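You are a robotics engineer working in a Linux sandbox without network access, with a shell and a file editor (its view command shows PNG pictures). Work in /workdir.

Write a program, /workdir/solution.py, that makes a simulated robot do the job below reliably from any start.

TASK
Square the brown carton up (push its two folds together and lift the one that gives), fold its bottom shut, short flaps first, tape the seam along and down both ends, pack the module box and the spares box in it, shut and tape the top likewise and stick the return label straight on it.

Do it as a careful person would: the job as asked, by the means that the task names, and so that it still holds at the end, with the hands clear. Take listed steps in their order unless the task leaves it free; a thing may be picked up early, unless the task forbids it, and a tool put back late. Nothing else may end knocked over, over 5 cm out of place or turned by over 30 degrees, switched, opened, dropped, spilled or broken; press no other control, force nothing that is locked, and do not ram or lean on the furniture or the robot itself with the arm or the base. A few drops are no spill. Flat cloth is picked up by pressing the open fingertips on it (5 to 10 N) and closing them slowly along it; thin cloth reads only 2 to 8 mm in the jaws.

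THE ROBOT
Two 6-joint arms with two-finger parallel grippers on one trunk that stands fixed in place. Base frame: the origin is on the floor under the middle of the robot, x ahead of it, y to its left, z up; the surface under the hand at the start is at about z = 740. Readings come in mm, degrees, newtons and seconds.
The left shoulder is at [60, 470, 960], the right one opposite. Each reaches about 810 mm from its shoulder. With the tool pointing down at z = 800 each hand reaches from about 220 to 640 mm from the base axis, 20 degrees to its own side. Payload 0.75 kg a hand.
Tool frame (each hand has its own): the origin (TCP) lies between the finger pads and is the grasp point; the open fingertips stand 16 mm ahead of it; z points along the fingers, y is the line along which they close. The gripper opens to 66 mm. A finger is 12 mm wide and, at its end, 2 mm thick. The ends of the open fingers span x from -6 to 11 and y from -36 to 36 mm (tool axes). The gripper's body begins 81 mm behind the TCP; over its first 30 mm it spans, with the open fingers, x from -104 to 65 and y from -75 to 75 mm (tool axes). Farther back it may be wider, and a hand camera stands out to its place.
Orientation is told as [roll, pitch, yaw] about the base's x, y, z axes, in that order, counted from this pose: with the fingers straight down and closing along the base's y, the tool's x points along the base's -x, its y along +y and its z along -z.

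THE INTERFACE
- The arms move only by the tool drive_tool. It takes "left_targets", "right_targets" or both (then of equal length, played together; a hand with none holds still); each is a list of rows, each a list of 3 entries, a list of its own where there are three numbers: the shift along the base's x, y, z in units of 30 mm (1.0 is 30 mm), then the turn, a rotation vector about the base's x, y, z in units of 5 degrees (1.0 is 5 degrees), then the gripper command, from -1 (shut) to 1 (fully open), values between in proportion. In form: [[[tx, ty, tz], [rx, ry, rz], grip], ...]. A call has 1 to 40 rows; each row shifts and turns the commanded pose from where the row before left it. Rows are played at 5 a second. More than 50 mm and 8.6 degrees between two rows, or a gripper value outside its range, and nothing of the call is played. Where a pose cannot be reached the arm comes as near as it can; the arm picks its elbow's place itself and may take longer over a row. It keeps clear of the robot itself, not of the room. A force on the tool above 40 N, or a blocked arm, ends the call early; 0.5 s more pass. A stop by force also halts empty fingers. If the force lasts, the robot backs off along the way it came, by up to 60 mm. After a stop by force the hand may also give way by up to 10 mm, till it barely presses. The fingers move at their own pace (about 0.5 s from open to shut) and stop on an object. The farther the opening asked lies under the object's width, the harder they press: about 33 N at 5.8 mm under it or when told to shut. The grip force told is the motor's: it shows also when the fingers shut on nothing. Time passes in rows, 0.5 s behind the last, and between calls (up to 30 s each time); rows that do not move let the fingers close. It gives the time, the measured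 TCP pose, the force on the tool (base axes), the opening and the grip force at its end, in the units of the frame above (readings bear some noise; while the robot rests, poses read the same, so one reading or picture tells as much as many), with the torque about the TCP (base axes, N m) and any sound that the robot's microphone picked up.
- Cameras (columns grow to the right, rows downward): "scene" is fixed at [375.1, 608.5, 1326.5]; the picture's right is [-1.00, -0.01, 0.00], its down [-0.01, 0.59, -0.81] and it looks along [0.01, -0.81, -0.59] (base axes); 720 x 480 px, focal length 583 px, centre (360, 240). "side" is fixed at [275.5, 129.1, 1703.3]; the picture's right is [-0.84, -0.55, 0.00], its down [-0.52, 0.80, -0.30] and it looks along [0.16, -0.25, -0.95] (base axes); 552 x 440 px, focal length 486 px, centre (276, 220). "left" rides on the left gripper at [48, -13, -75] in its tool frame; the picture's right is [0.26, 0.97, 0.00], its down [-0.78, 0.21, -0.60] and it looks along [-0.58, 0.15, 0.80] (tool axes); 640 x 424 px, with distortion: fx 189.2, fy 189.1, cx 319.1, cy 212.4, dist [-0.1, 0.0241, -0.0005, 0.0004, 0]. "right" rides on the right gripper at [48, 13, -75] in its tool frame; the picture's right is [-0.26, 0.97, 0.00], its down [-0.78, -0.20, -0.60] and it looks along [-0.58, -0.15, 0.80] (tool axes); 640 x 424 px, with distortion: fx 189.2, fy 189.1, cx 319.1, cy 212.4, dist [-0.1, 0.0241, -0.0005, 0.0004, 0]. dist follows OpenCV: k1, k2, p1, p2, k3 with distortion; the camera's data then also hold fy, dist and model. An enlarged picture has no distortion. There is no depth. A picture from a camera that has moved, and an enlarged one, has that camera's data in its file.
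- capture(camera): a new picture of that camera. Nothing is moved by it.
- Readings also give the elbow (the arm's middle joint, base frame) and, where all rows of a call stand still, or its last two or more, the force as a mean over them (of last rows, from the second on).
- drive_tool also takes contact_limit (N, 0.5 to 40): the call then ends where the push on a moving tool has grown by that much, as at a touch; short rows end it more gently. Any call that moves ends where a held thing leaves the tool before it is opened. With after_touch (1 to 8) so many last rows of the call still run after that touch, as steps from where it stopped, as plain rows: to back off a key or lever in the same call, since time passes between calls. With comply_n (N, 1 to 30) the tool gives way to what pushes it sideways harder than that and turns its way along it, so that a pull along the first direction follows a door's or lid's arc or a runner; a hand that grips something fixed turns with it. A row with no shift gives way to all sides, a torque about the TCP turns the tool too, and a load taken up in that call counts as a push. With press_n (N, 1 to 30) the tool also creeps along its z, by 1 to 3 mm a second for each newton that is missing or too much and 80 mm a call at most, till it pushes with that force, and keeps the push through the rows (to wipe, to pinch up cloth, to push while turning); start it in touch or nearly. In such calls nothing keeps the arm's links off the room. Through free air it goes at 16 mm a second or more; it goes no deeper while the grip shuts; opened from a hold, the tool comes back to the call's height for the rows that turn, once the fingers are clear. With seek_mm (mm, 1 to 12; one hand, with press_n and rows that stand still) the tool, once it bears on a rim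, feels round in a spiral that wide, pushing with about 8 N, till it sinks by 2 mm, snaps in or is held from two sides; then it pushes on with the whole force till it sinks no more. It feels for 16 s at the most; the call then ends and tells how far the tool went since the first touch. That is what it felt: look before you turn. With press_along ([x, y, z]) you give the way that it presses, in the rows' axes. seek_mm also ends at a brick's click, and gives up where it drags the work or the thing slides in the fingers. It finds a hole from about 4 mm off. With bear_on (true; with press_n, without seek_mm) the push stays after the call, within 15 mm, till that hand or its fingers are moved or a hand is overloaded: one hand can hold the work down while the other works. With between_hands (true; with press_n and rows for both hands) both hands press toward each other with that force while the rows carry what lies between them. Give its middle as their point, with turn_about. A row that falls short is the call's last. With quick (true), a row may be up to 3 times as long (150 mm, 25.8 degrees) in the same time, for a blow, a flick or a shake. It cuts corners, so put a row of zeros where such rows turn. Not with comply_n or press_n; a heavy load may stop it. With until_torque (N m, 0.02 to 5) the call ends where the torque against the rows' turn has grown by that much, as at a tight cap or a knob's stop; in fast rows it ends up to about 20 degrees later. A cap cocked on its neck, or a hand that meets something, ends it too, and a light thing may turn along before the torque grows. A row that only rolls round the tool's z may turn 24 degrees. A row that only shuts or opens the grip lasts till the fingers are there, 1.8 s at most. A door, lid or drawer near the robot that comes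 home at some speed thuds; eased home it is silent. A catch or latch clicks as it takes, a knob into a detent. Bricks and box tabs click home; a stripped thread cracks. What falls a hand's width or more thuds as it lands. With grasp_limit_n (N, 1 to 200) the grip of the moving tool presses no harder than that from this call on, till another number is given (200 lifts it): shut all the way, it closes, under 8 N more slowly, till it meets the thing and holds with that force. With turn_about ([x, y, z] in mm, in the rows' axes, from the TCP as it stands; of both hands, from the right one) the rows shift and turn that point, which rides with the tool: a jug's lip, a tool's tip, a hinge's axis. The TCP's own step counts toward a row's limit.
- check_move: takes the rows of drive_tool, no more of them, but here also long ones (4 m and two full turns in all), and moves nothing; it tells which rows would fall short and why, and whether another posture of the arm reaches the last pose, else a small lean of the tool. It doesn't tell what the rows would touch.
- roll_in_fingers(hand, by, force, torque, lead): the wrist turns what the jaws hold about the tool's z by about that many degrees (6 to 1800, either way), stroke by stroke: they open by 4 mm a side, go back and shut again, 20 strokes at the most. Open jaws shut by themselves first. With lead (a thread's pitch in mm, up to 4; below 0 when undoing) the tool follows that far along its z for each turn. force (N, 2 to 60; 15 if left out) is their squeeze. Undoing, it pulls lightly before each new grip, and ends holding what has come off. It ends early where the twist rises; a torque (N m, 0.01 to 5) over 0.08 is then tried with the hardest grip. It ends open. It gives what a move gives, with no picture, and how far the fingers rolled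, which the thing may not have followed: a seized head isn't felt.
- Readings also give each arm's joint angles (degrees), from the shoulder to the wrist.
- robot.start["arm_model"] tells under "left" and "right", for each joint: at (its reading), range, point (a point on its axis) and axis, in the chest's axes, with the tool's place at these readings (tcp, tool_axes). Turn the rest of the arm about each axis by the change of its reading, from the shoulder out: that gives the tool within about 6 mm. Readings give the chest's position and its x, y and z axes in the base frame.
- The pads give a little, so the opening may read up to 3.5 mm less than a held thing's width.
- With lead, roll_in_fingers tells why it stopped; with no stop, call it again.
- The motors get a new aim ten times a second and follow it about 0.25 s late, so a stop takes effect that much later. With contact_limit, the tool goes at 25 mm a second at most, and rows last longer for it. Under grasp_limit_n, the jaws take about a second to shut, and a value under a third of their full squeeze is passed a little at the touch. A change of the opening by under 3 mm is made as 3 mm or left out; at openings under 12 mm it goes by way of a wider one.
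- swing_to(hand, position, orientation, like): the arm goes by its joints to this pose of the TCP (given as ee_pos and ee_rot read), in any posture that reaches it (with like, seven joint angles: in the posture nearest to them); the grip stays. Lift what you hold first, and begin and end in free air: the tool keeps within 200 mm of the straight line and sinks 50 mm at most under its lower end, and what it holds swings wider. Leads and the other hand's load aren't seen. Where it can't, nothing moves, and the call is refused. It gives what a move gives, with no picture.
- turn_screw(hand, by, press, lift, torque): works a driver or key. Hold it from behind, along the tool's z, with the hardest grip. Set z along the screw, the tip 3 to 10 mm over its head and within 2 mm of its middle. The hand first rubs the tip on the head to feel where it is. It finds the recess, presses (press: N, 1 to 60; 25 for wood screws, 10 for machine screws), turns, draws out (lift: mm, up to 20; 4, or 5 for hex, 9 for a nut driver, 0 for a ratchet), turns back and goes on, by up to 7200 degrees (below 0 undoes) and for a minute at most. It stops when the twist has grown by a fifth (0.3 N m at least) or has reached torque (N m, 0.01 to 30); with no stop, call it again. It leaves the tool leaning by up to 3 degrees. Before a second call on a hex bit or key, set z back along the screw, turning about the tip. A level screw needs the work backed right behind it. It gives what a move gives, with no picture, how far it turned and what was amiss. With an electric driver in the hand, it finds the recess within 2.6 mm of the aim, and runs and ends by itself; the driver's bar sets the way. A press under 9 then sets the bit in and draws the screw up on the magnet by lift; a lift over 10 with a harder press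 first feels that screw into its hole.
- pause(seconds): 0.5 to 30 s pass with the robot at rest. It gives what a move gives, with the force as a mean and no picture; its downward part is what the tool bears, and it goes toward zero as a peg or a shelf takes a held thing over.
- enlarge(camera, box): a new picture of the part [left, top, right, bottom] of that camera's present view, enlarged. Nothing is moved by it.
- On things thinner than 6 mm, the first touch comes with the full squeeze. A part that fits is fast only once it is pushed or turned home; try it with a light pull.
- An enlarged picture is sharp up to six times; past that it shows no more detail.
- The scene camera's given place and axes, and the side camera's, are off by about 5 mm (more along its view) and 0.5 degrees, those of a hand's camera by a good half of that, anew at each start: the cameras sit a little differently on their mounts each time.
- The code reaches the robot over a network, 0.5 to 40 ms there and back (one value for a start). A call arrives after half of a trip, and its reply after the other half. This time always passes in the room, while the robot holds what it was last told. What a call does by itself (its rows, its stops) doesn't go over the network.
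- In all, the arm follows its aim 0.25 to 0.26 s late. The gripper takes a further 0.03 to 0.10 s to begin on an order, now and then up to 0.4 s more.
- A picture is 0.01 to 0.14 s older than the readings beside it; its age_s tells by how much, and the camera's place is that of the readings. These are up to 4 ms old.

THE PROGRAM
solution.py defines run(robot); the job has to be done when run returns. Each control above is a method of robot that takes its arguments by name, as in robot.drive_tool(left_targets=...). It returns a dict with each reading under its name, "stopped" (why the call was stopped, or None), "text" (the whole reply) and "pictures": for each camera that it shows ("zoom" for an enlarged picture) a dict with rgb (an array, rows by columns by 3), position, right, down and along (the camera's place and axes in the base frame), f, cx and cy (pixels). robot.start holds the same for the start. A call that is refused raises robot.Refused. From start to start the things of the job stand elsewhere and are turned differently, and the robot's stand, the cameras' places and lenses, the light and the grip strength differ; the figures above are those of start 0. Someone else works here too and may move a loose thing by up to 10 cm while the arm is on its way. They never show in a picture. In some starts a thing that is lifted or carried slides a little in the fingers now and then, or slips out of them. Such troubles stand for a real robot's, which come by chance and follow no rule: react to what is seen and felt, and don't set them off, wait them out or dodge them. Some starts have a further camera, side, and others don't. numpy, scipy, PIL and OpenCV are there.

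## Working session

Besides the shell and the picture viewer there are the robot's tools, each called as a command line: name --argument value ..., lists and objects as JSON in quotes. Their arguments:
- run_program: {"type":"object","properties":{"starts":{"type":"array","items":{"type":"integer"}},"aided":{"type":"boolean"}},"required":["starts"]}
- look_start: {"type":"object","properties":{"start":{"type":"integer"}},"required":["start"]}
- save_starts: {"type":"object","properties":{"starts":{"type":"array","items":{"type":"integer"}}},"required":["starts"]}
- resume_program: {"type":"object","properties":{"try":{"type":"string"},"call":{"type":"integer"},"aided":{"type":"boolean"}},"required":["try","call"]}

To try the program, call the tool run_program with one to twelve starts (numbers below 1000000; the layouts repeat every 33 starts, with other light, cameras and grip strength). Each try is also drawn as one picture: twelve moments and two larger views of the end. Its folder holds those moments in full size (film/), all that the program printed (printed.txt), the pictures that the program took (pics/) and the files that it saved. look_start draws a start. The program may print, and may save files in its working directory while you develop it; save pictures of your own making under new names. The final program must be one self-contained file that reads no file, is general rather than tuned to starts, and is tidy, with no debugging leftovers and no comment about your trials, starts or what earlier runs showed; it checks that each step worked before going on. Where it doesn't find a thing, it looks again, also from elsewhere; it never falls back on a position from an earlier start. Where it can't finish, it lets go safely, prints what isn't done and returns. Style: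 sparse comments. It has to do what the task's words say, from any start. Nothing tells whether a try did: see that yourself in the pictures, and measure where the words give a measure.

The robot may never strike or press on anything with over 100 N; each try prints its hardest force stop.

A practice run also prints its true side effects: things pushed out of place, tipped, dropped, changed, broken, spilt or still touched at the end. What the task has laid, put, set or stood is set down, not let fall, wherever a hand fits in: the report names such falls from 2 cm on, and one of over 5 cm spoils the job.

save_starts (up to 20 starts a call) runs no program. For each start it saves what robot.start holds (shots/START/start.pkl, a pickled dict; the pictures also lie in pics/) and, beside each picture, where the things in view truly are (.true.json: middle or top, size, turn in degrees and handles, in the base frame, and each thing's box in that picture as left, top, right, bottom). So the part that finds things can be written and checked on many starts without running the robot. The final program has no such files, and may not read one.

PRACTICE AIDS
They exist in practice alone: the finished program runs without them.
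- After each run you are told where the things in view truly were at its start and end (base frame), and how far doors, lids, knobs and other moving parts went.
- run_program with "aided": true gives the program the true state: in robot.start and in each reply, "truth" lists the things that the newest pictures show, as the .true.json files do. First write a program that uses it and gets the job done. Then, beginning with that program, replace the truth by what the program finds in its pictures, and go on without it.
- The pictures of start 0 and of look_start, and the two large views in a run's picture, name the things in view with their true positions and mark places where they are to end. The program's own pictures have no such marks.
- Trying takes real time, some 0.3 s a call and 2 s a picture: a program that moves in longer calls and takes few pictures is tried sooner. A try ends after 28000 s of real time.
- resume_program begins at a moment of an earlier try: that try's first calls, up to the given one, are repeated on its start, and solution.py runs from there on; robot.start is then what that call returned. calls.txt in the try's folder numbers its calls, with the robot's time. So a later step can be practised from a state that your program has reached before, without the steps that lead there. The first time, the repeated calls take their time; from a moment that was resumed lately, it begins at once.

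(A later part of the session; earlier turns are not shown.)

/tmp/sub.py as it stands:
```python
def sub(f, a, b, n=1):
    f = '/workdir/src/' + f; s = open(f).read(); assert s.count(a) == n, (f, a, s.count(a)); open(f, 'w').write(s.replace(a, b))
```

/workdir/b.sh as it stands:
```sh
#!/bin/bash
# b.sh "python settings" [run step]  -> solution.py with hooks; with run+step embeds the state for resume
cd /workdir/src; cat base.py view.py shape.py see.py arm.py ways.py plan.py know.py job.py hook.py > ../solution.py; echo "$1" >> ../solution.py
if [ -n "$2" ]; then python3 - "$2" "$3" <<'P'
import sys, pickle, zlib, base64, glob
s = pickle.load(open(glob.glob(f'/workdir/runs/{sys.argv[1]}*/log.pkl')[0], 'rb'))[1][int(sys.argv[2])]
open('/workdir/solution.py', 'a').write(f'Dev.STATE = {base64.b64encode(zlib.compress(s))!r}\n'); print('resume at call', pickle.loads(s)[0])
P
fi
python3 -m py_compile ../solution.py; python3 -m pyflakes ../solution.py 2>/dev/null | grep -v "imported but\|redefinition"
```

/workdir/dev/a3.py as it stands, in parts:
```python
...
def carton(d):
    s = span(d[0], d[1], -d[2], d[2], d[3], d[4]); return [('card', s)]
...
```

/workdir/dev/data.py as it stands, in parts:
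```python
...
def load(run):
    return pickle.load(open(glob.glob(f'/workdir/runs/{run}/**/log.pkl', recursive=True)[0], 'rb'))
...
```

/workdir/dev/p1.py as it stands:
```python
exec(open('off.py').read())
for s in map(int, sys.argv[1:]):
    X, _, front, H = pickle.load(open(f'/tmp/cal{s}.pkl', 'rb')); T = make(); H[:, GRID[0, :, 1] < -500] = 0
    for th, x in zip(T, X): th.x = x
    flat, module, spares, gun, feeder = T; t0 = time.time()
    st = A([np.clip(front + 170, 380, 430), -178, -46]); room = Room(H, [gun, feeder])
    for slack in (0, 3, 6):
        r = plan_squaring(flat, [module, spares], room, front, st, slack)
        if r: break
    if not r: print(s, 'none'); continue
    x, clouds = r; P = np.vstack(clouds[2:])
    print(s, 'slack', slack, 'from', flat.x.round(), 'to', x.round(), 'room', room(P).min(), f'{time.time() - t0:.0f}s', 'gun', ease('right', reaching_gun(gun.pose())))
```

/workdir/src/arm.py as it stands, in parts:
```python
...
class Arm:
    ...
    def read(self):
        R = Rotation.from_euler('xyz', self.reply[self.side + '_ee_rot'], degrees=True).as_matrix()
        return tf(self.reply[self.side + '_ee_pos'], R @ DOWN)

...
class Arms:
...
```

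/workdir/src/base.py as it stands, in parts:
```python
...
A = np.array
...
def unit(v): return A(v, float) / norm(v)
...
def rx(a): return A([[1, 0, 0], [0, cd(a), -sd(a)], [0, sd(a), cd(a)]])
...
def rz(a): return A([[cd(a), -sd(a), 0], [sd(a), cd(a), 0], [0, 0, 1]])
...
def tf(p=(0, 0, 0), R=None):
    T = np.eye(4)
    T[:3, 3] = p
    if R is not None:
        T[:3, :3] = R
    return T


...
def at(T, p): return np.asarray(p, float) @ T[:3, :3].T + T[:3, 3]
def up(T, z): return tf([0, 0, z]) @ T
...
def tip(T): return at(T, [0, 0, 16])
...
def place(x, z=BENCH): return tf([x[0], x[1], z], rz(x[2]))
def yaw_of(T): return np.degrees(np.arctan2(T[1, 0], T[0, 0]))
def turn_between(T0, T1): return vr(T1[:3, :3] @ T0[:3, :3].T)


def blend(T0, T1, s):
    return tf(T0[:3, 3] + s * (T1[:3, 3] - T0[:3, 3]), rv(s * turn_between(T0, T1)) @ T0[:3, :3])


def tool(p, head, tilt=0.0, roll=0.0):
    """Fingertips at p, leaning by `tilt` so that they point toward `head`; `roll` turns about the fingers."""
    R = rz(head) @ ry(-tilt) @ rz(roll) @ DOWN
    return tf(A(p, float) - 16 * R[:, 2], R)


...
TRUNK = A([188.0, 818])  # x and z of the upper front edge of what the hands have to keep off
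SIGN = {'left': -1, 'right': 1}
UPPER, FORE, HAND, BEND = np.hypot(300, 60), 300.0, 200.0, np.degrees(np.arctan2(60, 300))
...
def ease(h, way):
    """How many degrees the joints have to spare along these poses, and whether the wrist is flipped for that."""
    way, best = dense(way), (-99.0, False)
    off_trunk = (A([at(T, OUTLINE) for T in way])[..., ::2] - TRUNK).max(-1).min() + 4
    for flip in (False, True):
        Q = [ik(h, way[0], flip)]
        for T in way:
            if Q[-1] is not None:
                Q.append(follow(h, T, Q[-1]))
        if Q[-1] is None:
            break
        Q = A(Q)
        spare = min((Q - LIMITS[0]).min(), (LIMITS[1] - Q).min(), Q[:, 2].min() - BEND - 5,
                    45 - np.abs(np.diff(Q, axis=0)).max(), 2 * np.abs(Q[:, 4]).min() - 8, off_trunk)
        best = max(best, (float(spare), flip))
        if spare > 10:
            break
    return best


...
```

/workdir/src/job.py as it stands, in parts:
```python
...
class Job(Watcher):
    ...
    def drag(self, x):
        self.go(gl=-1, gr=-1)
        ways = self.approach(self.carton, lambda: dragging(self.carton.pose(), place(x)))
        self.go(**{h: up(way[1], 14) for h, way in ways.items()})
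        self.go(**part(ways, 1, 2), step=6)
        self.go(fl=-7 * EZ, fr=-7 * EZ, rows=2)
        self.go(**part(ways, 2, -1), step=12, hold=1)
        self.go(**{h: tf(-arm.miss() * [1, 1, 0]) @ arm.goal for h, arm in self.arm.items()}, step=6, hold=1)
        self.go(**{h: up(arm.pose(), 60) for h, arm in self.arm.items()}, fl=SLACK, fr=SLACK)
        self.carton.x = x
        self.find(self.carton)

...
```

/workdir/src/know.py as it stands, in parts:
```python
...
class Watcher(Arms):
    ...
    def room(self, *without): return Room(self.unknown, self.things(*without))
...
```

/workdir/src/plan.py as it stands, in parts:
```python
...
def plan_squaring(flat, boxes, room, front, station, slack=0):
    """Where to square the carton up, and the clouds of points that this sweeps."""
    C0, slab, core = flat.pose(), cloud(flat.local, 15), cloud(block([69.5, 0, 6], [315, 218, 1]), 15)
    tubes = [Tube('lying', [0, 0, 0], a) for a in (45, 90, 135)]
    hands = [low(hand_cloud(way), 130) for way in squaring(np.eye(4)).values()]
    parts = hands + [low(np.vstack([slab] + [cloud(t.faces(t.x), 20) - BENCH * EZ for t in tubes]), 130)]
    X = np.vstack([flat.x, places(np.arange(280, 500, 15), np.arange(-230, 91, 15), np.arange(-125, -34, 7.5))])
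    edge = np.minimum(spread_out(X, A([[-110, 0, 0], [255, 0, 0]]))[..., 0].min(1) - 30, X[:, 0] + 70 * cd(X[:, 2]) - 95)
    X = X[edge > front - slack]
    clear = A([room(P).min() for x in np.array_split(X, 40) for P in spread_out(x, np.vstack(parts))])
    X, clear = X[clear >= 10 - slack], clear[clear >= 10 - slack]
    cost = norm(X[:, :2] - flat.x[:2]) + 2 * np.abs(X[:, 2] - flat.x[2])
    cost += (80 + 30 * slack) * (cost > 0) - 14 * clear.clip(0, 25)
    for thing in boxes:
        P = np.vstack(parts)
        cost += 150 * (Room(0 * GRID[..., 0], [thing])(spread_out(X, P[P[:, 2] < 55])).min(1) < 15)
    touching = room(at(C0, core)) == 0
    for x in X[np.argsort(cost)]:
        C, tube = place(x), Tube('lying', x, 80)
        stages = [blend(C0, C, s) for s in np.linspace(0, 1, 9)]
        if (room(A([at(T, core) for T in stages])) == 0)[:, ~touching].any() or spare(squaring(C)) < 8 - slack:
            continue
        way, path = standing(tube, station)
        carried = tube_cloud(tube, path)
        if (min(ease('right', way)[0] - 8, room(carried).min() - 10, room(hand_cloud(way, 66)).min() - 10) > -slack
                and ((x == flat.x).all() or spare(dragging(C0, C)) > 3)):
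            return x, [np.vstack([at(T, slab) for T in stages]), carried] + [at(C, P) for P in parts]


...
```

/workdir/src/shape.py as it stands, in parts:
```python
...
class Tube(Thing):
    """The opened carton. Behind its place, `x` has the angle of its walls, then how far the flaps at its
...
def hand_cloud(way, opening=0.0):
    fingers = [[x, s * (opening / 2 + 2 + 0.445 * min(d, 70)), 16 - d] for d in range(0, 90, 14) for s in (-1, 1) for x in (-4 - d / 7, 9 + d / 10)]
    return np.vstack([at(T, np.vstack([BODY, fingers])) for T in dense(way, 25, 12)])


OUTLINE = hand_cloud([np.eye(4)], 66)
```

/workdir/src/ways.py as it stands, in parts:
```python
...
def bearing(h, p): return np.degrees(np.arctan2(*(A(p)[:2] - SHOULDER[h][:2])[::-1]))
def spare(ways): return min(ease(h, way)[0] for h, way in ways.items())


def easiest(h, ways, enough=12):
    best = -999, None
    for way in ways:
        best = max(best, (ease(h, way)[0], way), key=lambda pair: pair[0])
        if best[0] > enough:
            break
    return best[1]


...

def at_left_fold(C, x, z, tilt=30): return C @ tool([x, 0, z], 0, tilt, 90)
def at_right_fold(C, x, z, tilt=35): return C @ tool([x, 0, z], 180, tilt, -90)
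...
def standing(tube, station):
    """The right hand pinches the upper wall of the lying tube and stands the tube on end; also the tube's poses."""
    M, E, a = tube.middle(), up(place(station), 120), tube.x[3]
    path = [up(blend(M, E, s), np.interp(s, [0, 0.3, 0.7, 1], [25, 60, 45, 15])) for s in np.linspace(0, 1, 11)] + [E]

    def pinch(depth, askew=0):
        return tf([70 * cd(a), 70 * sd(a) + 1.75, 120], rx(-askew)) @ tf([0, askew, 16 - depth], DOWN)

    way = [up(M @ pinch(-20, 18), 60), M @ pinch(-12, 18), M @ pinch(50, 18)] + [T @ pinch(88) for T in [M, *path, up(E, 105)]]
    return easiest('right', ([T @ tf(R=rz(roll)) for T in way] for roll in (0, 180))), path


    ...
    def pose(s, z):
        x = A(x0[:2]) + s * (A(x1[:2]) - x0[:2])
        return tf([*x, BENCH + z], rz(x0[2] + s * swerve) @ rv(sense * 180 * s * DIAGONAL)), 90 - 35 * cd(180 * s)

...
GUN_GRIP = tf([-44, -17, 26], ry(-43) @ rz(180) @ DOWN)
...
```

```bash
cd /workdir; cat src/base.py src/view.py src/shape.py src/see.py src/arm.py src/ways.py > solution.py; cat >> solution.py <<'E'
import re, pickle
def run(robot):
    b = Arms(robot); out = []; h = 'right'; T0 = b.arm[h].read()
    def probe(name, T1, d):
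        way = [T0, up(T1, 100), T1] + [tf(A(d) * k / 30) @ T1 for k in range(1, 31)]
        rows = [[((q[:3, 3] - p[:3, 3]) / 30).tolist(), (turn_between(p, q) / 5).tolist(), 0 if 'gun' in name else -1 if 'fold' in name else 1] for p, q in zip(way, way[1:])]
        try: t = robot.check_move(**{h + '_targets': rows})['text']
        except Exception as e: t = str(e)
        out.append((name, way, A(d), t))
    for yaw in (-105, -90, -80):
        for x in (280, 310, 340):
            w = standing(Tube('lying', [x, -100, yaw], 80), [380, -178, -46])[0]
            probe(f'stand {x} {yaw}', up(w[3], 45), [0, 0, -90])
    for yaw in (-110, -100):
        for roll in (0, 180): probe(f'fold {yaw} {roll}', at_right_fold(place([400, -100, yaw]), 255, 0) @ tf(R=rz(roll)), [-150, 0, 0])
    for y in (-400, -470, -540): probe(f'gun {y}', place([450, y, 20]) @ GUN_GRIP, [-120, 0, 0])
    pickle.dump(out, open('log.pkl', 'wb'))
E
cat > dev/body.py <<'E'
exec(open('off.py').read())
import re
for name, way, d, t in load('084_start3'):
    m = re.search(r"row (\d+): ([^;]*); short by ([\d.]+) mm", t)
    if not m: print(name, t[:100]); continue
    T = tf(-unit(d) * float(m[3])) @ way[int(m[1])]
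    print(name, m[1], m[2][-12:], tip(T).round(), 'margin there', round((at(T, OUTLINE)[..., ::2] - TRUNK).max(-1).min() + 4))
E
```

```text
(no output)
```

run_program --starts '[3]'

```text
start 3: the program ran to its end; ended at 1 s after 16 calls; force stops 0; side effects: none; picture: runs/084_start3/film.png
truly, at the start (base frame, mm): brown carton middle [384.0, -143.0, 742.0], turned -80.0 degrees; module box middle [240.0, 130.0, 755.0], turned -74.0 degrees; brown carton inside top [342.0, -151.0, 813.0], turned -80.0 degrees; spares box middle [359.0, 167.0, 756.0], turned -24.0 degrees; return label middle [470.0, 93.0, 815.0], turned -104.0 degrees; label feeder middle [502.0, 85.0, 777.0], turned -104.0 degrees; brown carton left bottom flap middle [300.0, -128.0, 748.0], turned to 0.0 degrees (shut 90.0, open 0.0); brown carton front bottom flap middle [301.0, -158.0, 742.0], turned to 0.0 degrees (shut 90.0, open 0.0); brown carton left wall middle [378.0, -114.0, 748.0], turned to 2.0 degrees (shut 90.0, open 0.0); brown carton left top flap middle [457.0, -100.0, 748.0], turned to 0.0 degrees (shut 90.0, open 0.0); brown carton back bottom flap middle [326.0, -296.0, 751.0], turned to 0.0 degrees (shut 90.0, open 0.0); brown carton back wall middle [409.0, -281.0, 751.0], turned to 178.0 degrees (shut 90.0, open 0.0); brown carton front top flap middle [466.0, -128.0, 742.0], turned to 0.0 degrees (shut 90.0, open 0.0); brown carton back top flap middle [491.0, -266.0, 751.0], turned to 0.0 degrees (shut 90.0, open 0.0); power socket middle [325.0, 360.0, 749.0], turned 3.0 degrees; guide pin middle [390.0, 360.0, 753.0], turned -87.0 degrees
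truly, at the end (base frame, mm): brown carton middle [384.0, -143.0, 742.0], turned -80.0 degrees; module box middle [240.0, 130.0, 755.0], turned -74.0 degrees; brown carton inside top [342.0, -151.0, 813.0], turned -80.0 degrees; spares box middle [359.0, 167.0, 756.0], turned -24.0 degrees; return label middle [470.0, 93.0, 815.0], turned -104.0 degrees; label feeder middle [502.0, 85.0, 777.0], turned -104.0 degrees; brown carton left bottom flap middle [300.0, -128.0, 748.0], turned to 0.0 degrees (shut 90.0, open 0.0); brown carton left wall middle [378.0, -114.0, 748.0], turned to 2.0 degrees (shut 90.0, open 0.0); brown carton front bottom flap middle [301.0, -158.0, 742.0], turned to 0.0 degrees (shut 90.0, open 0.0); brown carton left top flap middle [457.0, -100.0, 748.0], turned to 0.0 degrees (shut 90.0, open 0.0); brown carton back bottom flap middle [326.0, -296.0, 751.0], turned to 0.0 degrees (shut 90.0, open 0.0); brown carton back wall middle [409.0, -281.0, 751.0], turned to 178.0 degrees (shut 90.0, open 0.0); brown carton front top flap middle [466.0, -128.0, 742.0], turned to 0.0 degrees (shut 90.0, open 0.0); brown carton back top flap middle [491.0, -266.0, 751.0], turned to 0.0 degrees (shut 90.0, open 0.0); power socket middle [325.0, 360.0, 749.0], turned 3.0 degrees; guide pin middle [390.0, 360.0, 753.0], turned -87.0 degrees
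truly, parts that move: brown carton left bottom flap turns from 90 (shut) to 0 (open) degrees: 0 at the start, 0 to 0 on the way, 0 at the end; brown carton front bottom flap turns from 90 (shut) to 0 (open) degrees: 0 at the start, 0 to 0 on the way, 0 at the end; brown carton left wall turns from 90 (shut) to 0 (open) degrees: 2 at the start, 2 to 2 on the way, 2 at the end; brown carton left top flap turns from 90 (shut) to 0 (open) degrees: 0 at the start, 0 to 0 on the way, 0 at the end; brown carton back bottom flap turns from 90 (shut) to 0 (open) degrees: 0 at the start, 0 to 0 on the way, 0 at the end; brown carton back wall turns from 90 (shut) to 0 (open) degrees: 178 at the start, 178 to 178 on the way, 178 at the end; brown carton front top flap turns from 90 (shut) to 0 (open) degrees: 0 at the start, 0 to 0 on the way, 0 at the end; brown carton back top flap turns from 90 (shut) to 0 (open) degrees: 0 at the start, 0 to 0 on the way, 0 at the end
```

```bash
cd /workdir/dev; python3 body.py
```

```text
stand 280 -105 11 robot's body [ 243. -115.  904.] margin there 17
stand 310 -105 12 robot's body [ 273. -115.  903.] margin there 16
stand 340 -105 23 robot's body [ 303. -115.  868.] margin there -8
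stand 280 -90 12 robot's body [ 248. -124.  904.] margin there 17
stand 310 -90 12 robot's body [ 278. -124.  903.] margin there 16
stand 340 -90 24 robot's body [ 308. -124.  867.] margin there -2
stand 280 -80 12 robot's body [ 253. -129.  904.] margin there 17
stand 310 -80 12 robot's body [ 283. -129.  903.] margin there 16
stand 340 -80 25 robot's body [ 313. -129.  865.] margin there 1
fold -110 0 14 robot's body [ 256. -340.  740.] margin there -14
fold -110 180 1 he shoulder) [ 339. -340.  840.] margin there 93
fold -100 0 24 robot's body [ 251. -351.  740.] margin there -11
fold -100 180 1 he shoulder) [ 393. -351.  840.] margin there 103
gun -400 23 robot's body [ 348. -427.  754.] margin there -16
gun -470 23 robot's body [ 348. -497.  754.] margin there -16
gun -540 23 robot's body [ 346. -567.  754.] margin there -17
```

```bash
cd /workdir/src; PYTHONPATH=/tmp python3 - <<'E'
from sub import sub
sub('base.py', "A([at(T, OUTLINE) for T in way])", "A([at(T, HULL) for T in way])")
sub('base.py', "SIGN = {", """HULL = A([[x, s * y, z] for s in (-1, 1) for x, y, z in ((-6, 36, 16), (11, 36, 16), (0, 52, -40), (0, 86, -85), (0, 86, -100), (55, 25, -68),
          (55, 25, -110), (-92, 22, -100), (-92, 22, -135), (34, 34, -150), (-34, 34, -150), (34, 34, -230), (-34, 34, -230))])
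SIGN = {""")
sub('ways.py', """    path = [up(blend(M, E, s), np.interp(s, [0, 0.3, 0.7, 1], [25, 60, 45, 15])) for s in np.linspace(0, 1, 11)] + [E]
""", """    tipped = M @ tf([0, -73, -120], rx(-8)) @ tf([0, 73, 120])
    path = [up(blend(tipped, E, s), np.interp(s, [0, 0.3, 0.7, 1], [20, 55, 45, 15])) for s in np.linspace(0, 1, 11)] + [E]
""")
sub('ways.py', "for T in [M, *path, up(E, 105)]]", "for T in [tipped, *path, up(E, 105)]]")
E
cd ../dev; cat >> body.py <<'E'
    print('   hull', round((at(T, HULL)[..., ::2] - TRUNK).max(-1).min() + 4))
w = standing(Tube('lying', [300, -100, -90], 80), [380, -178, -46])[0]; print([tip(T).round() for T in w[1:5]], w[3][:3, 2], ease('right', w))
E
python3 body.py | grep -v "^stand\|^fold\|^gun" | tr '\n' ' '; export OMP_NUM_THREADS=1; (python3 p1.py 0 2 3 5 8 & python3 p1.py 11 16 19 24 27; wait) | cut -c1-120; cd ..; ./b.sh "Dev.tries = 1; Dev.override = ('lying', 'inverted', 'upright')"
```

```text
   hull 4    hull 3    hull 7    hull 4    hull 3    hull 8    hull 4    hull 3    hull 14    hull -3    hull 108    hull 1    hull 108    hull -4    hull -4    hull -6 [array([ 174., -124.,  904.]), array([ 233., -124.,  885.]), array([ 289., -124.,  903.]), array([ 289., -124.,  923.])] [ 1.   0.  -0.1] (17.772478496407302, False) 0 slack 0 from [ 450. -181. -125.] to [ 370. -170. -102.] room 17.342077726786556 0s gun (29.34999734758904, False)
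2 slack 0 from [ 372. -172.  -40.] to [ 370. -170. -102.] room 30.0 0s gun (35.770429166134306, False)
3 slack 0 from [ 385. -143.  -79.] to [ 325. -185. -102.] room 14.682675026591028 1s gun (22.102342681277747, False)
5 slack 0 from [ 476.  -83. -109.] to [385.  25. -80.] room 25.0 0s gun (6.718788057712629, False)
8 slack 0 from [465. -99. -76.] to [ 415. -110. -102.] room 25.0 0s gun (35.80837653784056, False)
11 slack 0 from [ 362.  -53. -112.] to [ 385.  -95. -110.] room 30.0 0s gun (16.479191819316668, False)
16 slack 3 from [428. -74. -65.] to [295. -20. -80.] room 20.0 1s gun (8.876811033715029, False)
19 slack 6 from [ 499. -185. -124.] to [ 370. -200. -102.] room 4.26279946970601 2s gun (10.478912566018465, False)
24 slack 3 from [ 335. -174.  -77.] to [ 355. -170. -110.] room 15.0 2s gun (7.290814700958947, False)
27 slack 0 from [ 440. -140.  -87.] to [ 325. -125. -102.] room 17.342077726786556 1s gun (15.261841926256949, False)
```

```bash
cd /workdir/src; PYTHONPATH=/tmp python3 - <<'E'
from sub import sub
sub('base.py', "- TRUNK).max(-1).min() + 4", "- TRUNK).max(-1).min() + 2")
s = open('ways.py').read()
i, j = s.index('def easiest'), s.index('def at_left_fold')
s = s[:i] + '''def easiest(h, ways, enough=12, room=None):
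    best = -999, None
    for way in ways:
        score = ease(h, way)[0]
        if room and score > best[0]:
            score = min(score, room(hand_cloud(way)).min() - 5)
        best = max(best, (score, way), key=lambda pair: pair[0])
        if best[0] > enough:
            break
    return best[1]


def dragging(C0, C1, room):
    """Two fingertips press on the flat carton and slide it from C0 to C1."""
    path, ways = [blend(C0, C1, s) for s in np.linspace(0, 1, 7)], {}
    for h, points in (('left', ([-45, -20, 12], [-82, -95, 11])), ('right', ([175, 0, 13], [175, 70, 12]))):
        tools = [tool(p, bearing(h, at(path[3], p)) - yaw_of(path[3]) + aside, tilt)
                 for p in points for aside in (0, 25, -25) for tilt in (15, 30, 42)]
        ways[h] = easiest(h, ([up(C0 @ T, 70)] + [C @ T for C in path] + [up(C1 @ T, 60)] for T in tools), 12, room)
    return ways


''' + s[j:]
open('ways.py', 'w').write(s)
sub('plan.py', '''        if (min(ease('right', way)[0] - 8, room(carried).min() - 10, room(hand_cloud(way, 66)).min() - 10) > -slack
                and ((x == flat.x).all() or spare(dragging(C0, C)) > 3)):
            return x, [np.vstack([at(T, slab) for T in stages]), carried] + [at(C, P) for P in parts]
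''', '''        if min(ease('right', way)[0] - 8, room(carried).min() - 10, room(hand_cloud(way, 66)).min() - 10) < -slack:
            continue
        ways = {} if (x == flat.x).all() else dragging(C0, C, room)
        if all(ease(h, way)[0] > 3 and room(hand_cloud(way)).min() >= 5 for h, way in ways.items()):
            return x, [*map(hand_cloud, ways.values()), np.vstack([at(T, slab) for T in stages]), carried] + [at(C, P) for P in parts]
''')
sub('job.py', "dragging(self.carton.pose(), place(x)))", "dragging(self.carton.pose(), place(x), self.room(self.carton)))")
E
cd ../dev; sed -i 's/clouds\[2:\]/clouds[-3:]/' p1.py; export OMP_NUM_THREADS=1; (python3 p1.py 0 2 3 5 8 & python3 p1.py 11 16 19 24 27; wait) | cut -c1-90; cd ..; ./b.sh "Dev.tries = 1; Dev.override = ('lying', 'inverted', 'upright')"
```

```text
0 slack 0 from [ 450. -181. -125.] to [ 370. -170. -102.] room 17.342077726786556 1s gun (
2 slack 0 from [ 372. -172.  -40.] to [ 370. -170. -102.] room 30.0 0s gun (35.77042916613
3 slack 0 from [ 385. -143.  -79.] to [ 325. -185. -102.] room 14.682675026591028 1s gun (
5 slack 0 from [ 476.  -83. -109.] to [385.  25. -80.] room 25.0 0s gun (6.718788057712629
8 slack 0 from [465. -99. -76.] to [ 415. -110. -102.] room 25.0 0s gun (35.80837653784056
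11 slack 0 from [ 362.  -53. -112.] to [ 385.  -95. -110.] room 30.0 1s gun (16.4791918193
16 slack 3 from [428. -74. -65.] to [295. -20. -80.] room 20.0 1s gun (8.876811033715029, 
19 slack 6 from [ 499. -185. -124.] to [ 370. -200. -102.] room 4.26279946970601 3s gun (1
24 slack 3 from [ 335. -174.  -77.] to [ 355. -170. -110.] room 15.0 2s gun (7.29081470095
27 slack 0 from [ 440. -140.  -87.] to [ 325. -125. -102.] room 17.342077726786556 1s gun 
```

run_program --starts '[28,3]' --aided true

```text
start 28: the program ran to its end; ended at 140 s after 64 calls; force stops 0; side effects: rc carton back is still touched; rc carton left bottom is still touched; picture: runs/085_start28/film.png
truly, at the start (base frame, mm): brown carton middle [359.0, -160.0, 742.0], turned -90.0 degrees; module box middle [288.0, 29.0, 755.0], turned 1.0 degrees; brown carton inside top [317.0, -160.0, 813.0], turned -90.0 degrees; spares box middle [296.0, 159.0, 756.0], turned -97.0 degrees; return label middle [446.0, 105.0, 815.0], turned -68.0 degrees; label feeder middle [477.0, 117.0, 777.0], turned -68.0 degrees; brown carton back wall middle [358.0, -300.0, 751.0], turned to 178.0 degrees (shut 90.0, open 0.0); brown carton left wall middle [359.0, -130.0, 748.0], turned to 2.0 degrees (shut 90.0, open 0.0); brown carton back bottom flap middle [274.0, -300.0, 751.0], turned to 0.0 degrees (shut 90.0, open 0.0); brown carton back top flap middle [442.0, -301.0, 751.0], turned to 0.0 degrees (shut 90.0, open 0.0); brown carton right wall middle [358.0, -330.0, 744.0], turned to 2.0 degrees (shut 90.0, open 0.0); brown carton front bottom flap middle [275.0, -160.0, 742.0], turned to 0.0 degrees (shut 90.0, open 0.0); brown carton left bottom flap middle [279.0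, -130.0, 748.0], turned to 0.0 degrees (shut 90.0, open 0.0); power socket middle [325.0, 310.0, 749.0], turned 3.0 degrees; guide pin middle [390.0, 310.0, 753.0], turned -87.0 degrees; brown carton front top flap middle [443.0, -161.0, 742.0], turned to 0.0 degrees (shut 90.0, open 0.0)
truly, at the end (base frame, mm): brown carton middle [352.0, -213.0, 742.0], turned -97.0 degrees; module box middle [451.0, 270.0, 755.0], turned 23.0 degrees; brown carton inside top [310.0, -208.0, 813.0], turned -97.0 degrees; spares box middle [296.0, 159.0, 756.0], turned -97.0 degrees; return label middle [446.0, 105.0, 815.0], turned -68.0 degrees; brown carton right wall middle [331.0, -382.0, 744.0], turned to 2.0 degrees (shut 90.0, open 0.0); brown carton back wall middle [334.0, -352.0, 751.0], turned to 178.0 degrees (shut 90.0, open 0.0); brown carton left bottom flap middle [276.0, -173.0, 748.0], turned to 0.5 degrees (shut 90.0, open 0.0); brown carton right top flap middle [410.0, -392.0, 744.0], turned to -0.0 degrees (shut 90.0, open 0.0); brown carton back bottom flap middle [251.0, -342.0, 751.0], turned to 0.0 degrees (shut 90.0, open 0.0); brown carton front bottom flap middle [268.0, -203.0, 742.0], turned to -0.0 degrees (shut 90.0, open 0.0); brown carton back top flap middle [417.0, -362.0, 751.0], turned to 0.0 degrees (shut 90.0, open 0.0); brown carton left wall middle [355.0, -183.0, 748.0], turned to 2.0 degrees (shut 90.0, open 0.0); brown carton left top flap middle [435.0, -193.0, 748.0], turned to 0.0 degrees (shut 90.0, open 0.0); brown carton front top flap middle [435.0, -223.0, 742.0], turned to 0.0 degrees (shut 90.0, open 0.0); blue tape gun middle [513.0, -564.0, 769.0], turned 6.0 degrees
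truly, parts that move: brown carton back wall turns from 90 (shut) to 0 (open) degrees: 178 at the start, 178 to 178 on the way, 178 at the end; brown carton left wall turns from 90 (shut) to 0 (open) degrees: 2 at the start, 2 to 2 on the way, 2 at the end; brown carton back bottom flap turns from 90 (shut) to 0 (open) degrees: 0 at the start, 0 to 0 on the way, 0 at the end; brown carton back top flap turns from 90 (shut) to 0 (open) degrees: 0 at the start, 0 to 0 on the way, 0 at the end; brown carton right wall turns from 90 (shut) to 0 (open) degrees: 2 at the start, 2 to 2 on the way, 2 at the end; brown carton front bottom flap turns from 90 (shut) to 0 (open) degrees: 0 at the start, -0.1 to 0 on the way, -0 at the end; brown carton left bottom flap turns from 90 (shut) to 0 (open) degrees: 0 at the start, 0 to 0.5 on the way, 0.5 at the end; brown carton front top flap turns from 90 (shut) to 0 (open) degrees: 0 at the start, 0 to 0 on the way, 0 at the end
[61] 1 an arm fell short of its goal
Not done 1

start 3: the program ran to its end; ended at 176 s after 96 calls; force stops 1, the hardest at 48 N; side effects: none; picture: runs/085_start3/film.png
truly, at the start (base frame, mm): brown carton middle [384.0, -143.0, 742.0], turned -80.0 degrees; module box middle [240.0, 130.0, 755.0], turned -74.0 degrees; brown carton inside top [342.0, -151.0, 813.0], turned -80.0 degrees; spares box middle [359.0, 167.0, 756.0], turned -24.0 degrees; return label middle [470.0, 93.0, 815.0], turned -104.0 degrees; label feeder middle [502.0, 85.0, 777.0], turned -104.0 degrees; brown carton left bottom flap middle [300.0, -128.0, 748.0], turned to 0.0 degrees (shut 90.0, open 0.0); brown carton front bottom flap middle [301.0, -158.0, 742.0], turned to 0.0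 degrees (shut 90.0, open 0.0); brown carton left wall middle [378.0, -114.0, 748.0], turned to 2.0 degrees (shut 90.0, open 0.0); brown carton left top flap middle [457.0, -100.0, 748.0], turned to 0.0 degrees (shut 90.0, open 0.0); brown carton back bottom flap middle [326.0, -296.0, 751.0], turned to 0.0 degrees (shut 90.0, open 0.0); brown carton back wall middle [409.0, -281.0, 751.0], turned to 178.0 degrees (shut 90.0, open 0.0); brown carton front top flap middle [466.0, -128.0, 742.0], turned to 0.0 degrees (shut 90.0, open 0.0); brown carton back top flap middle [491.0, -266.0, 751.0], turned to 0.0 degrees (shut 90.0, open 0.0); power socket middle [325.0, 360.0, 749.0], turned 3.0 degrees; guide pin middle [390.0, 360.0, 753.0], turned -87.0 degrees
truly, at the end (base frame, mm): brown carton middle [328.0, -181.0, 742.0], turned -103.0 degrees; module box middle [240.0, 130.0, 755.0], turned -74.0 degrees; brown carton inside top [287.0, -172.0, 813.0], turned -103.0 degrees; spares box middle [359.0, 167.0, 756.0], turned -24.0 degrees; return label middle [470.0, 93.0, 815.0], turned -104.0 degrees; brown carton left wall middle [334.0, -152.0, 748.0], turned to 2.0 degrees (shut 90.0, open 0.0); brown carton right wall middle [290.0, -347.0, 744.0], turned to 2.0 degrees (shut 90.0, open 0.0); brown carton left top flap middle [412.0, -169.0, 748.0], turned to 0.0 degrees (shut 90.0, open 0.0); brown carton left bottom flap middle [256.0, -134.0, 748.0], turned to 0.0 degrees (shut 90.0, open 0.0); brown carton back wall middle [297.0, -318.0, 751.0], turned to 178.0 degrees (shut 90.0, open 0.0); brown carton right bottom flap middle [212.0, -329.0, 744.0], turned to 0.0 degrees (shut 90.0, open 0.0); brown carton front top flap middle [409.0, -200.0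, 742.0], turned to 0.0 degrees (shut 90.0, open 0.0); brown carton front bottom flap middle [246.0, -163.0, 742.0], turned to 0.1 degrees (shut 90.0, open 0.0); brown carton back top flap middle [379.0, -336.0, 751.0], turned to 0.0 degrees (shut 90.0, open 0.0); brown carton back bottom flap middle [215.0, -299.0, 751.0], turned to 0.0 degrees (shut 90.0, open 0.0); blue tape gun middle [436.0, -499.0, 769.0], turned 6.0 degrees
truly, parts that move: brown carton left bottom flap turns from 90 (shut) to 0 (open) degrees: 0 at the start, 0 to 0 on the way, 0 at the end; brown carton front bottom flap turns from 90 (shut) to 0 (open) degrees: 0 at the start, 0 to 0.1 on the way, 0.1 at the end; brown carton left wall turns from 90 (shut) to 0 (open) degrees: 2 at the start, 2 to 2 on the way, 2 at the end; brown carton left top flap turns from 90 (shut) to 0 (open) degrees: 0 at the start, 0 to 0 on the way, 0 at the end; brown carton back bottom flap turns from 90 (shut) to 0 (open) degrees: 0 at the start, 0 to 0 on the way, 0 at the end; brown carton back wall turns from 90 (shut) to 0 (open) degrees: 178 at the start, 178 to 178 on the way, 178 at the end; brown carton front top flap turns from 90 (shut) to 0 (open) degrees: 0 at the start, 0 to 0 on the way, 0 at the end; brown carton back top flap turns from 90 (shut) to 0 (open) degrees: 0 at the start, 0 to 0 on the way, 0 at the end
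[93] 1 stopped in row 9 (right hand): the force on the tool passed its limit at 48 N (the readings are from after the
Not done 1
```

```bash
cd /workdir; wc -l src/*.py; cat b.sh; grep -v "tour:" runs/085_start28/log.txt | cut -c1-260 | tail -50
```

```text
  199 src/arm.py
  187 src/base.py
  119 src/hook.py
  445 src/job.py
   99 src/know.py
  122 src/plan.py
  209 src/see.py
  145 src/shape.py
   24 src/t_sv.py
   90 src/view.py
  156 src/ways.py
 1795 total
#!/bin/bash
# b.sh "python settings" [run step]  -> solution.py with hooks; with run+step embeds the state for resume
cd /workdir/src; cat base.py view.py shape.py see.py arm.py ways.py plan.py know.py job.py hook.py > ../solution.py; echo "$1" >> ../solution.py
if [ -n "$2" ]; then python3 - "$2" "$3" <<'P'
import sys, pickle, zlib, base64, glob
s = pickle.load(open(glob.glob(f'/workdir/runs/{sys.argv[1]}*/log.pkl')[0], 'rb'))[1][int(sys.argv[2])]
open('/workdir/solution.py', 'a').write(f'Dev.STATE = {base64.b64encode(zlib.compress(s))!r}\n'); print('resume at call', pickle.loads(s)[0])
P
fi
python3 -m py_compile ../solution.py; python3 -m pyflakes ../solution.py 2>/dev/null | grep -v "imported but\|redefinition"
[0] STEP 0 finding the things
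[26] STEP 1 squaring the carton up
[27] carry:1227 l [360 59 975] e[-0 -1 4] 1d F[4 -5 -1] w66.0
[28] carry:1228 r [236 -84 950] e[2 -0 -3] 0d F[-3 -7 -0] w66.0
[29] carry:1229 l [315 40 868] e[14 10 39] 60d F[0 -1 4] w66.0
[30] carry:1229 l [299 31 829] e[-2 0 -0] 0d F[-2 4 2] w66.0
[33] SEE module box [286 30 -179] m0.96 n129 err [-2 1 0] z755 t0
[34] carry:1229 l [299 31 828] e[-2 1 -1] 1d F[-3 4 2] w66.0
[35] carry:1231 l [299 31 784] e[-2 0 2] 1d F[1 -1 4] w66.0
[36] carry:1232 l [301 30 781] e[-0 0 -1] 0d F[-0 -3 2] w66.0
[37] carry:1233 l [301 30 753] e[-0 -0 -1] 0d F[2 -1 3] w66.0
[38] carry:1234 l [301 30 753] e[1 0 -1] 0d F[2 -4 5] w50.8
[39] carry:1240 l [464 275 868] e[-0 -0 -1] 0d F[-9 4 -2] w50.8
[41] HELD module box [-0.5 0.8 0.2] [-0.1 -0.1 0.3] err [-2 1 -2] yaw 0 tilt 0
[42] carry:1244 l [464 276 868] e[-0 -1 -1] 0d F[-10 4 -2] w50.8
[43] carry:1246 l [464 278 772] e[-0 1 -0] 0d F[0 -0 2] w50.8
[44] carry:1248 l [463 278 753] e[-1 2 -1] 0d F[-3 2 9] w50.8
[45] carry:1253 l [463 278 753] e[-1 2 -0] 0d F[-2 1 -1] w65.8
[46] carry:1254 l [466 277 867] e[2 0 -2] 0d F[2 -1 -5] w65.8
[47] park:1266 l [337 327 954] e[-2 -0 1] 1d F[5 -5 0] w65.8 | r [377 132 928] e[1 1 -0] 0d F[-6 -11 1] w66.0
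[50] SEE module box [450 271 -157] m0.96 n115 err [-1 1 -0] z755 t0
[51] drag:1276 l [337 328 954] e[-2 0 1] 0d F[7 -3 -2] w0.0 | r [377 132 928] e[1 1 -0] 0d F[-2 -2 2] w0.0
[52] drag:1277 l [260 -79 823] e[-2 -1 2] 0d F[-4 11 2] w0.0 | r [355 -333 822] e[-0 2 -1] 0d F[8 4 -3] w0.0
[55] SEE carton [357 -161 -91] m0.83 n143 err [-2 -1 -0] z740 a2 up1.00
[56] drag:1277 l [260 -80 822] e[-3 -1 1] 0d F[-5 9 2] w0.0 | r [355 -335 822] e[-0 1 -1] 0d F[8 3 -4] w0.0
[57] drag:1278 l [260 -77 767] e[-3 1 2] 0d F[0 -2 4] w0.0 | r [355 -336 765] e[-1 0 -2] 0d F[3 1 4] w0.0
[58] drag:1279 l [259 -76 755] e[-4 2 4] 1d F[-6 12 12] w0.0 | r [357 -336 754] e[1 -0 1] 0d F[-3 -4 21] w0.0
[59] drag:1280 l [259 -78 753] e[-4 1 2] 0d F[-2 4 12] w0.0 | r [357 -336 755] e[1 0 2] 1d F[-2 -2 23] w0.0
[60] drag:1281 l [264 -119 752] e[11 6 1] 1d F[-2 12 13] w0.0 | r [328 -386 756] e[3 3 3] 1d F[6 3 2] w0.0
[61] drag:1282 l [263 -119 752] e[22 12 1] 1d F[-1 9 12] w0.0 | r [326 -387 756] e[4 5 3] 1d F[8 5 2] w0.0 left hand out of reach, approached as far as the arm can: row 2 (row 2: the arm would meet the robot's body; short by 4.0 mm and 0.0 degrees) out of reac
[61] TROUBLE an arm fell short of its goal square_up:1301 make_room:1297 drag:1282 go:751 check:772
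```

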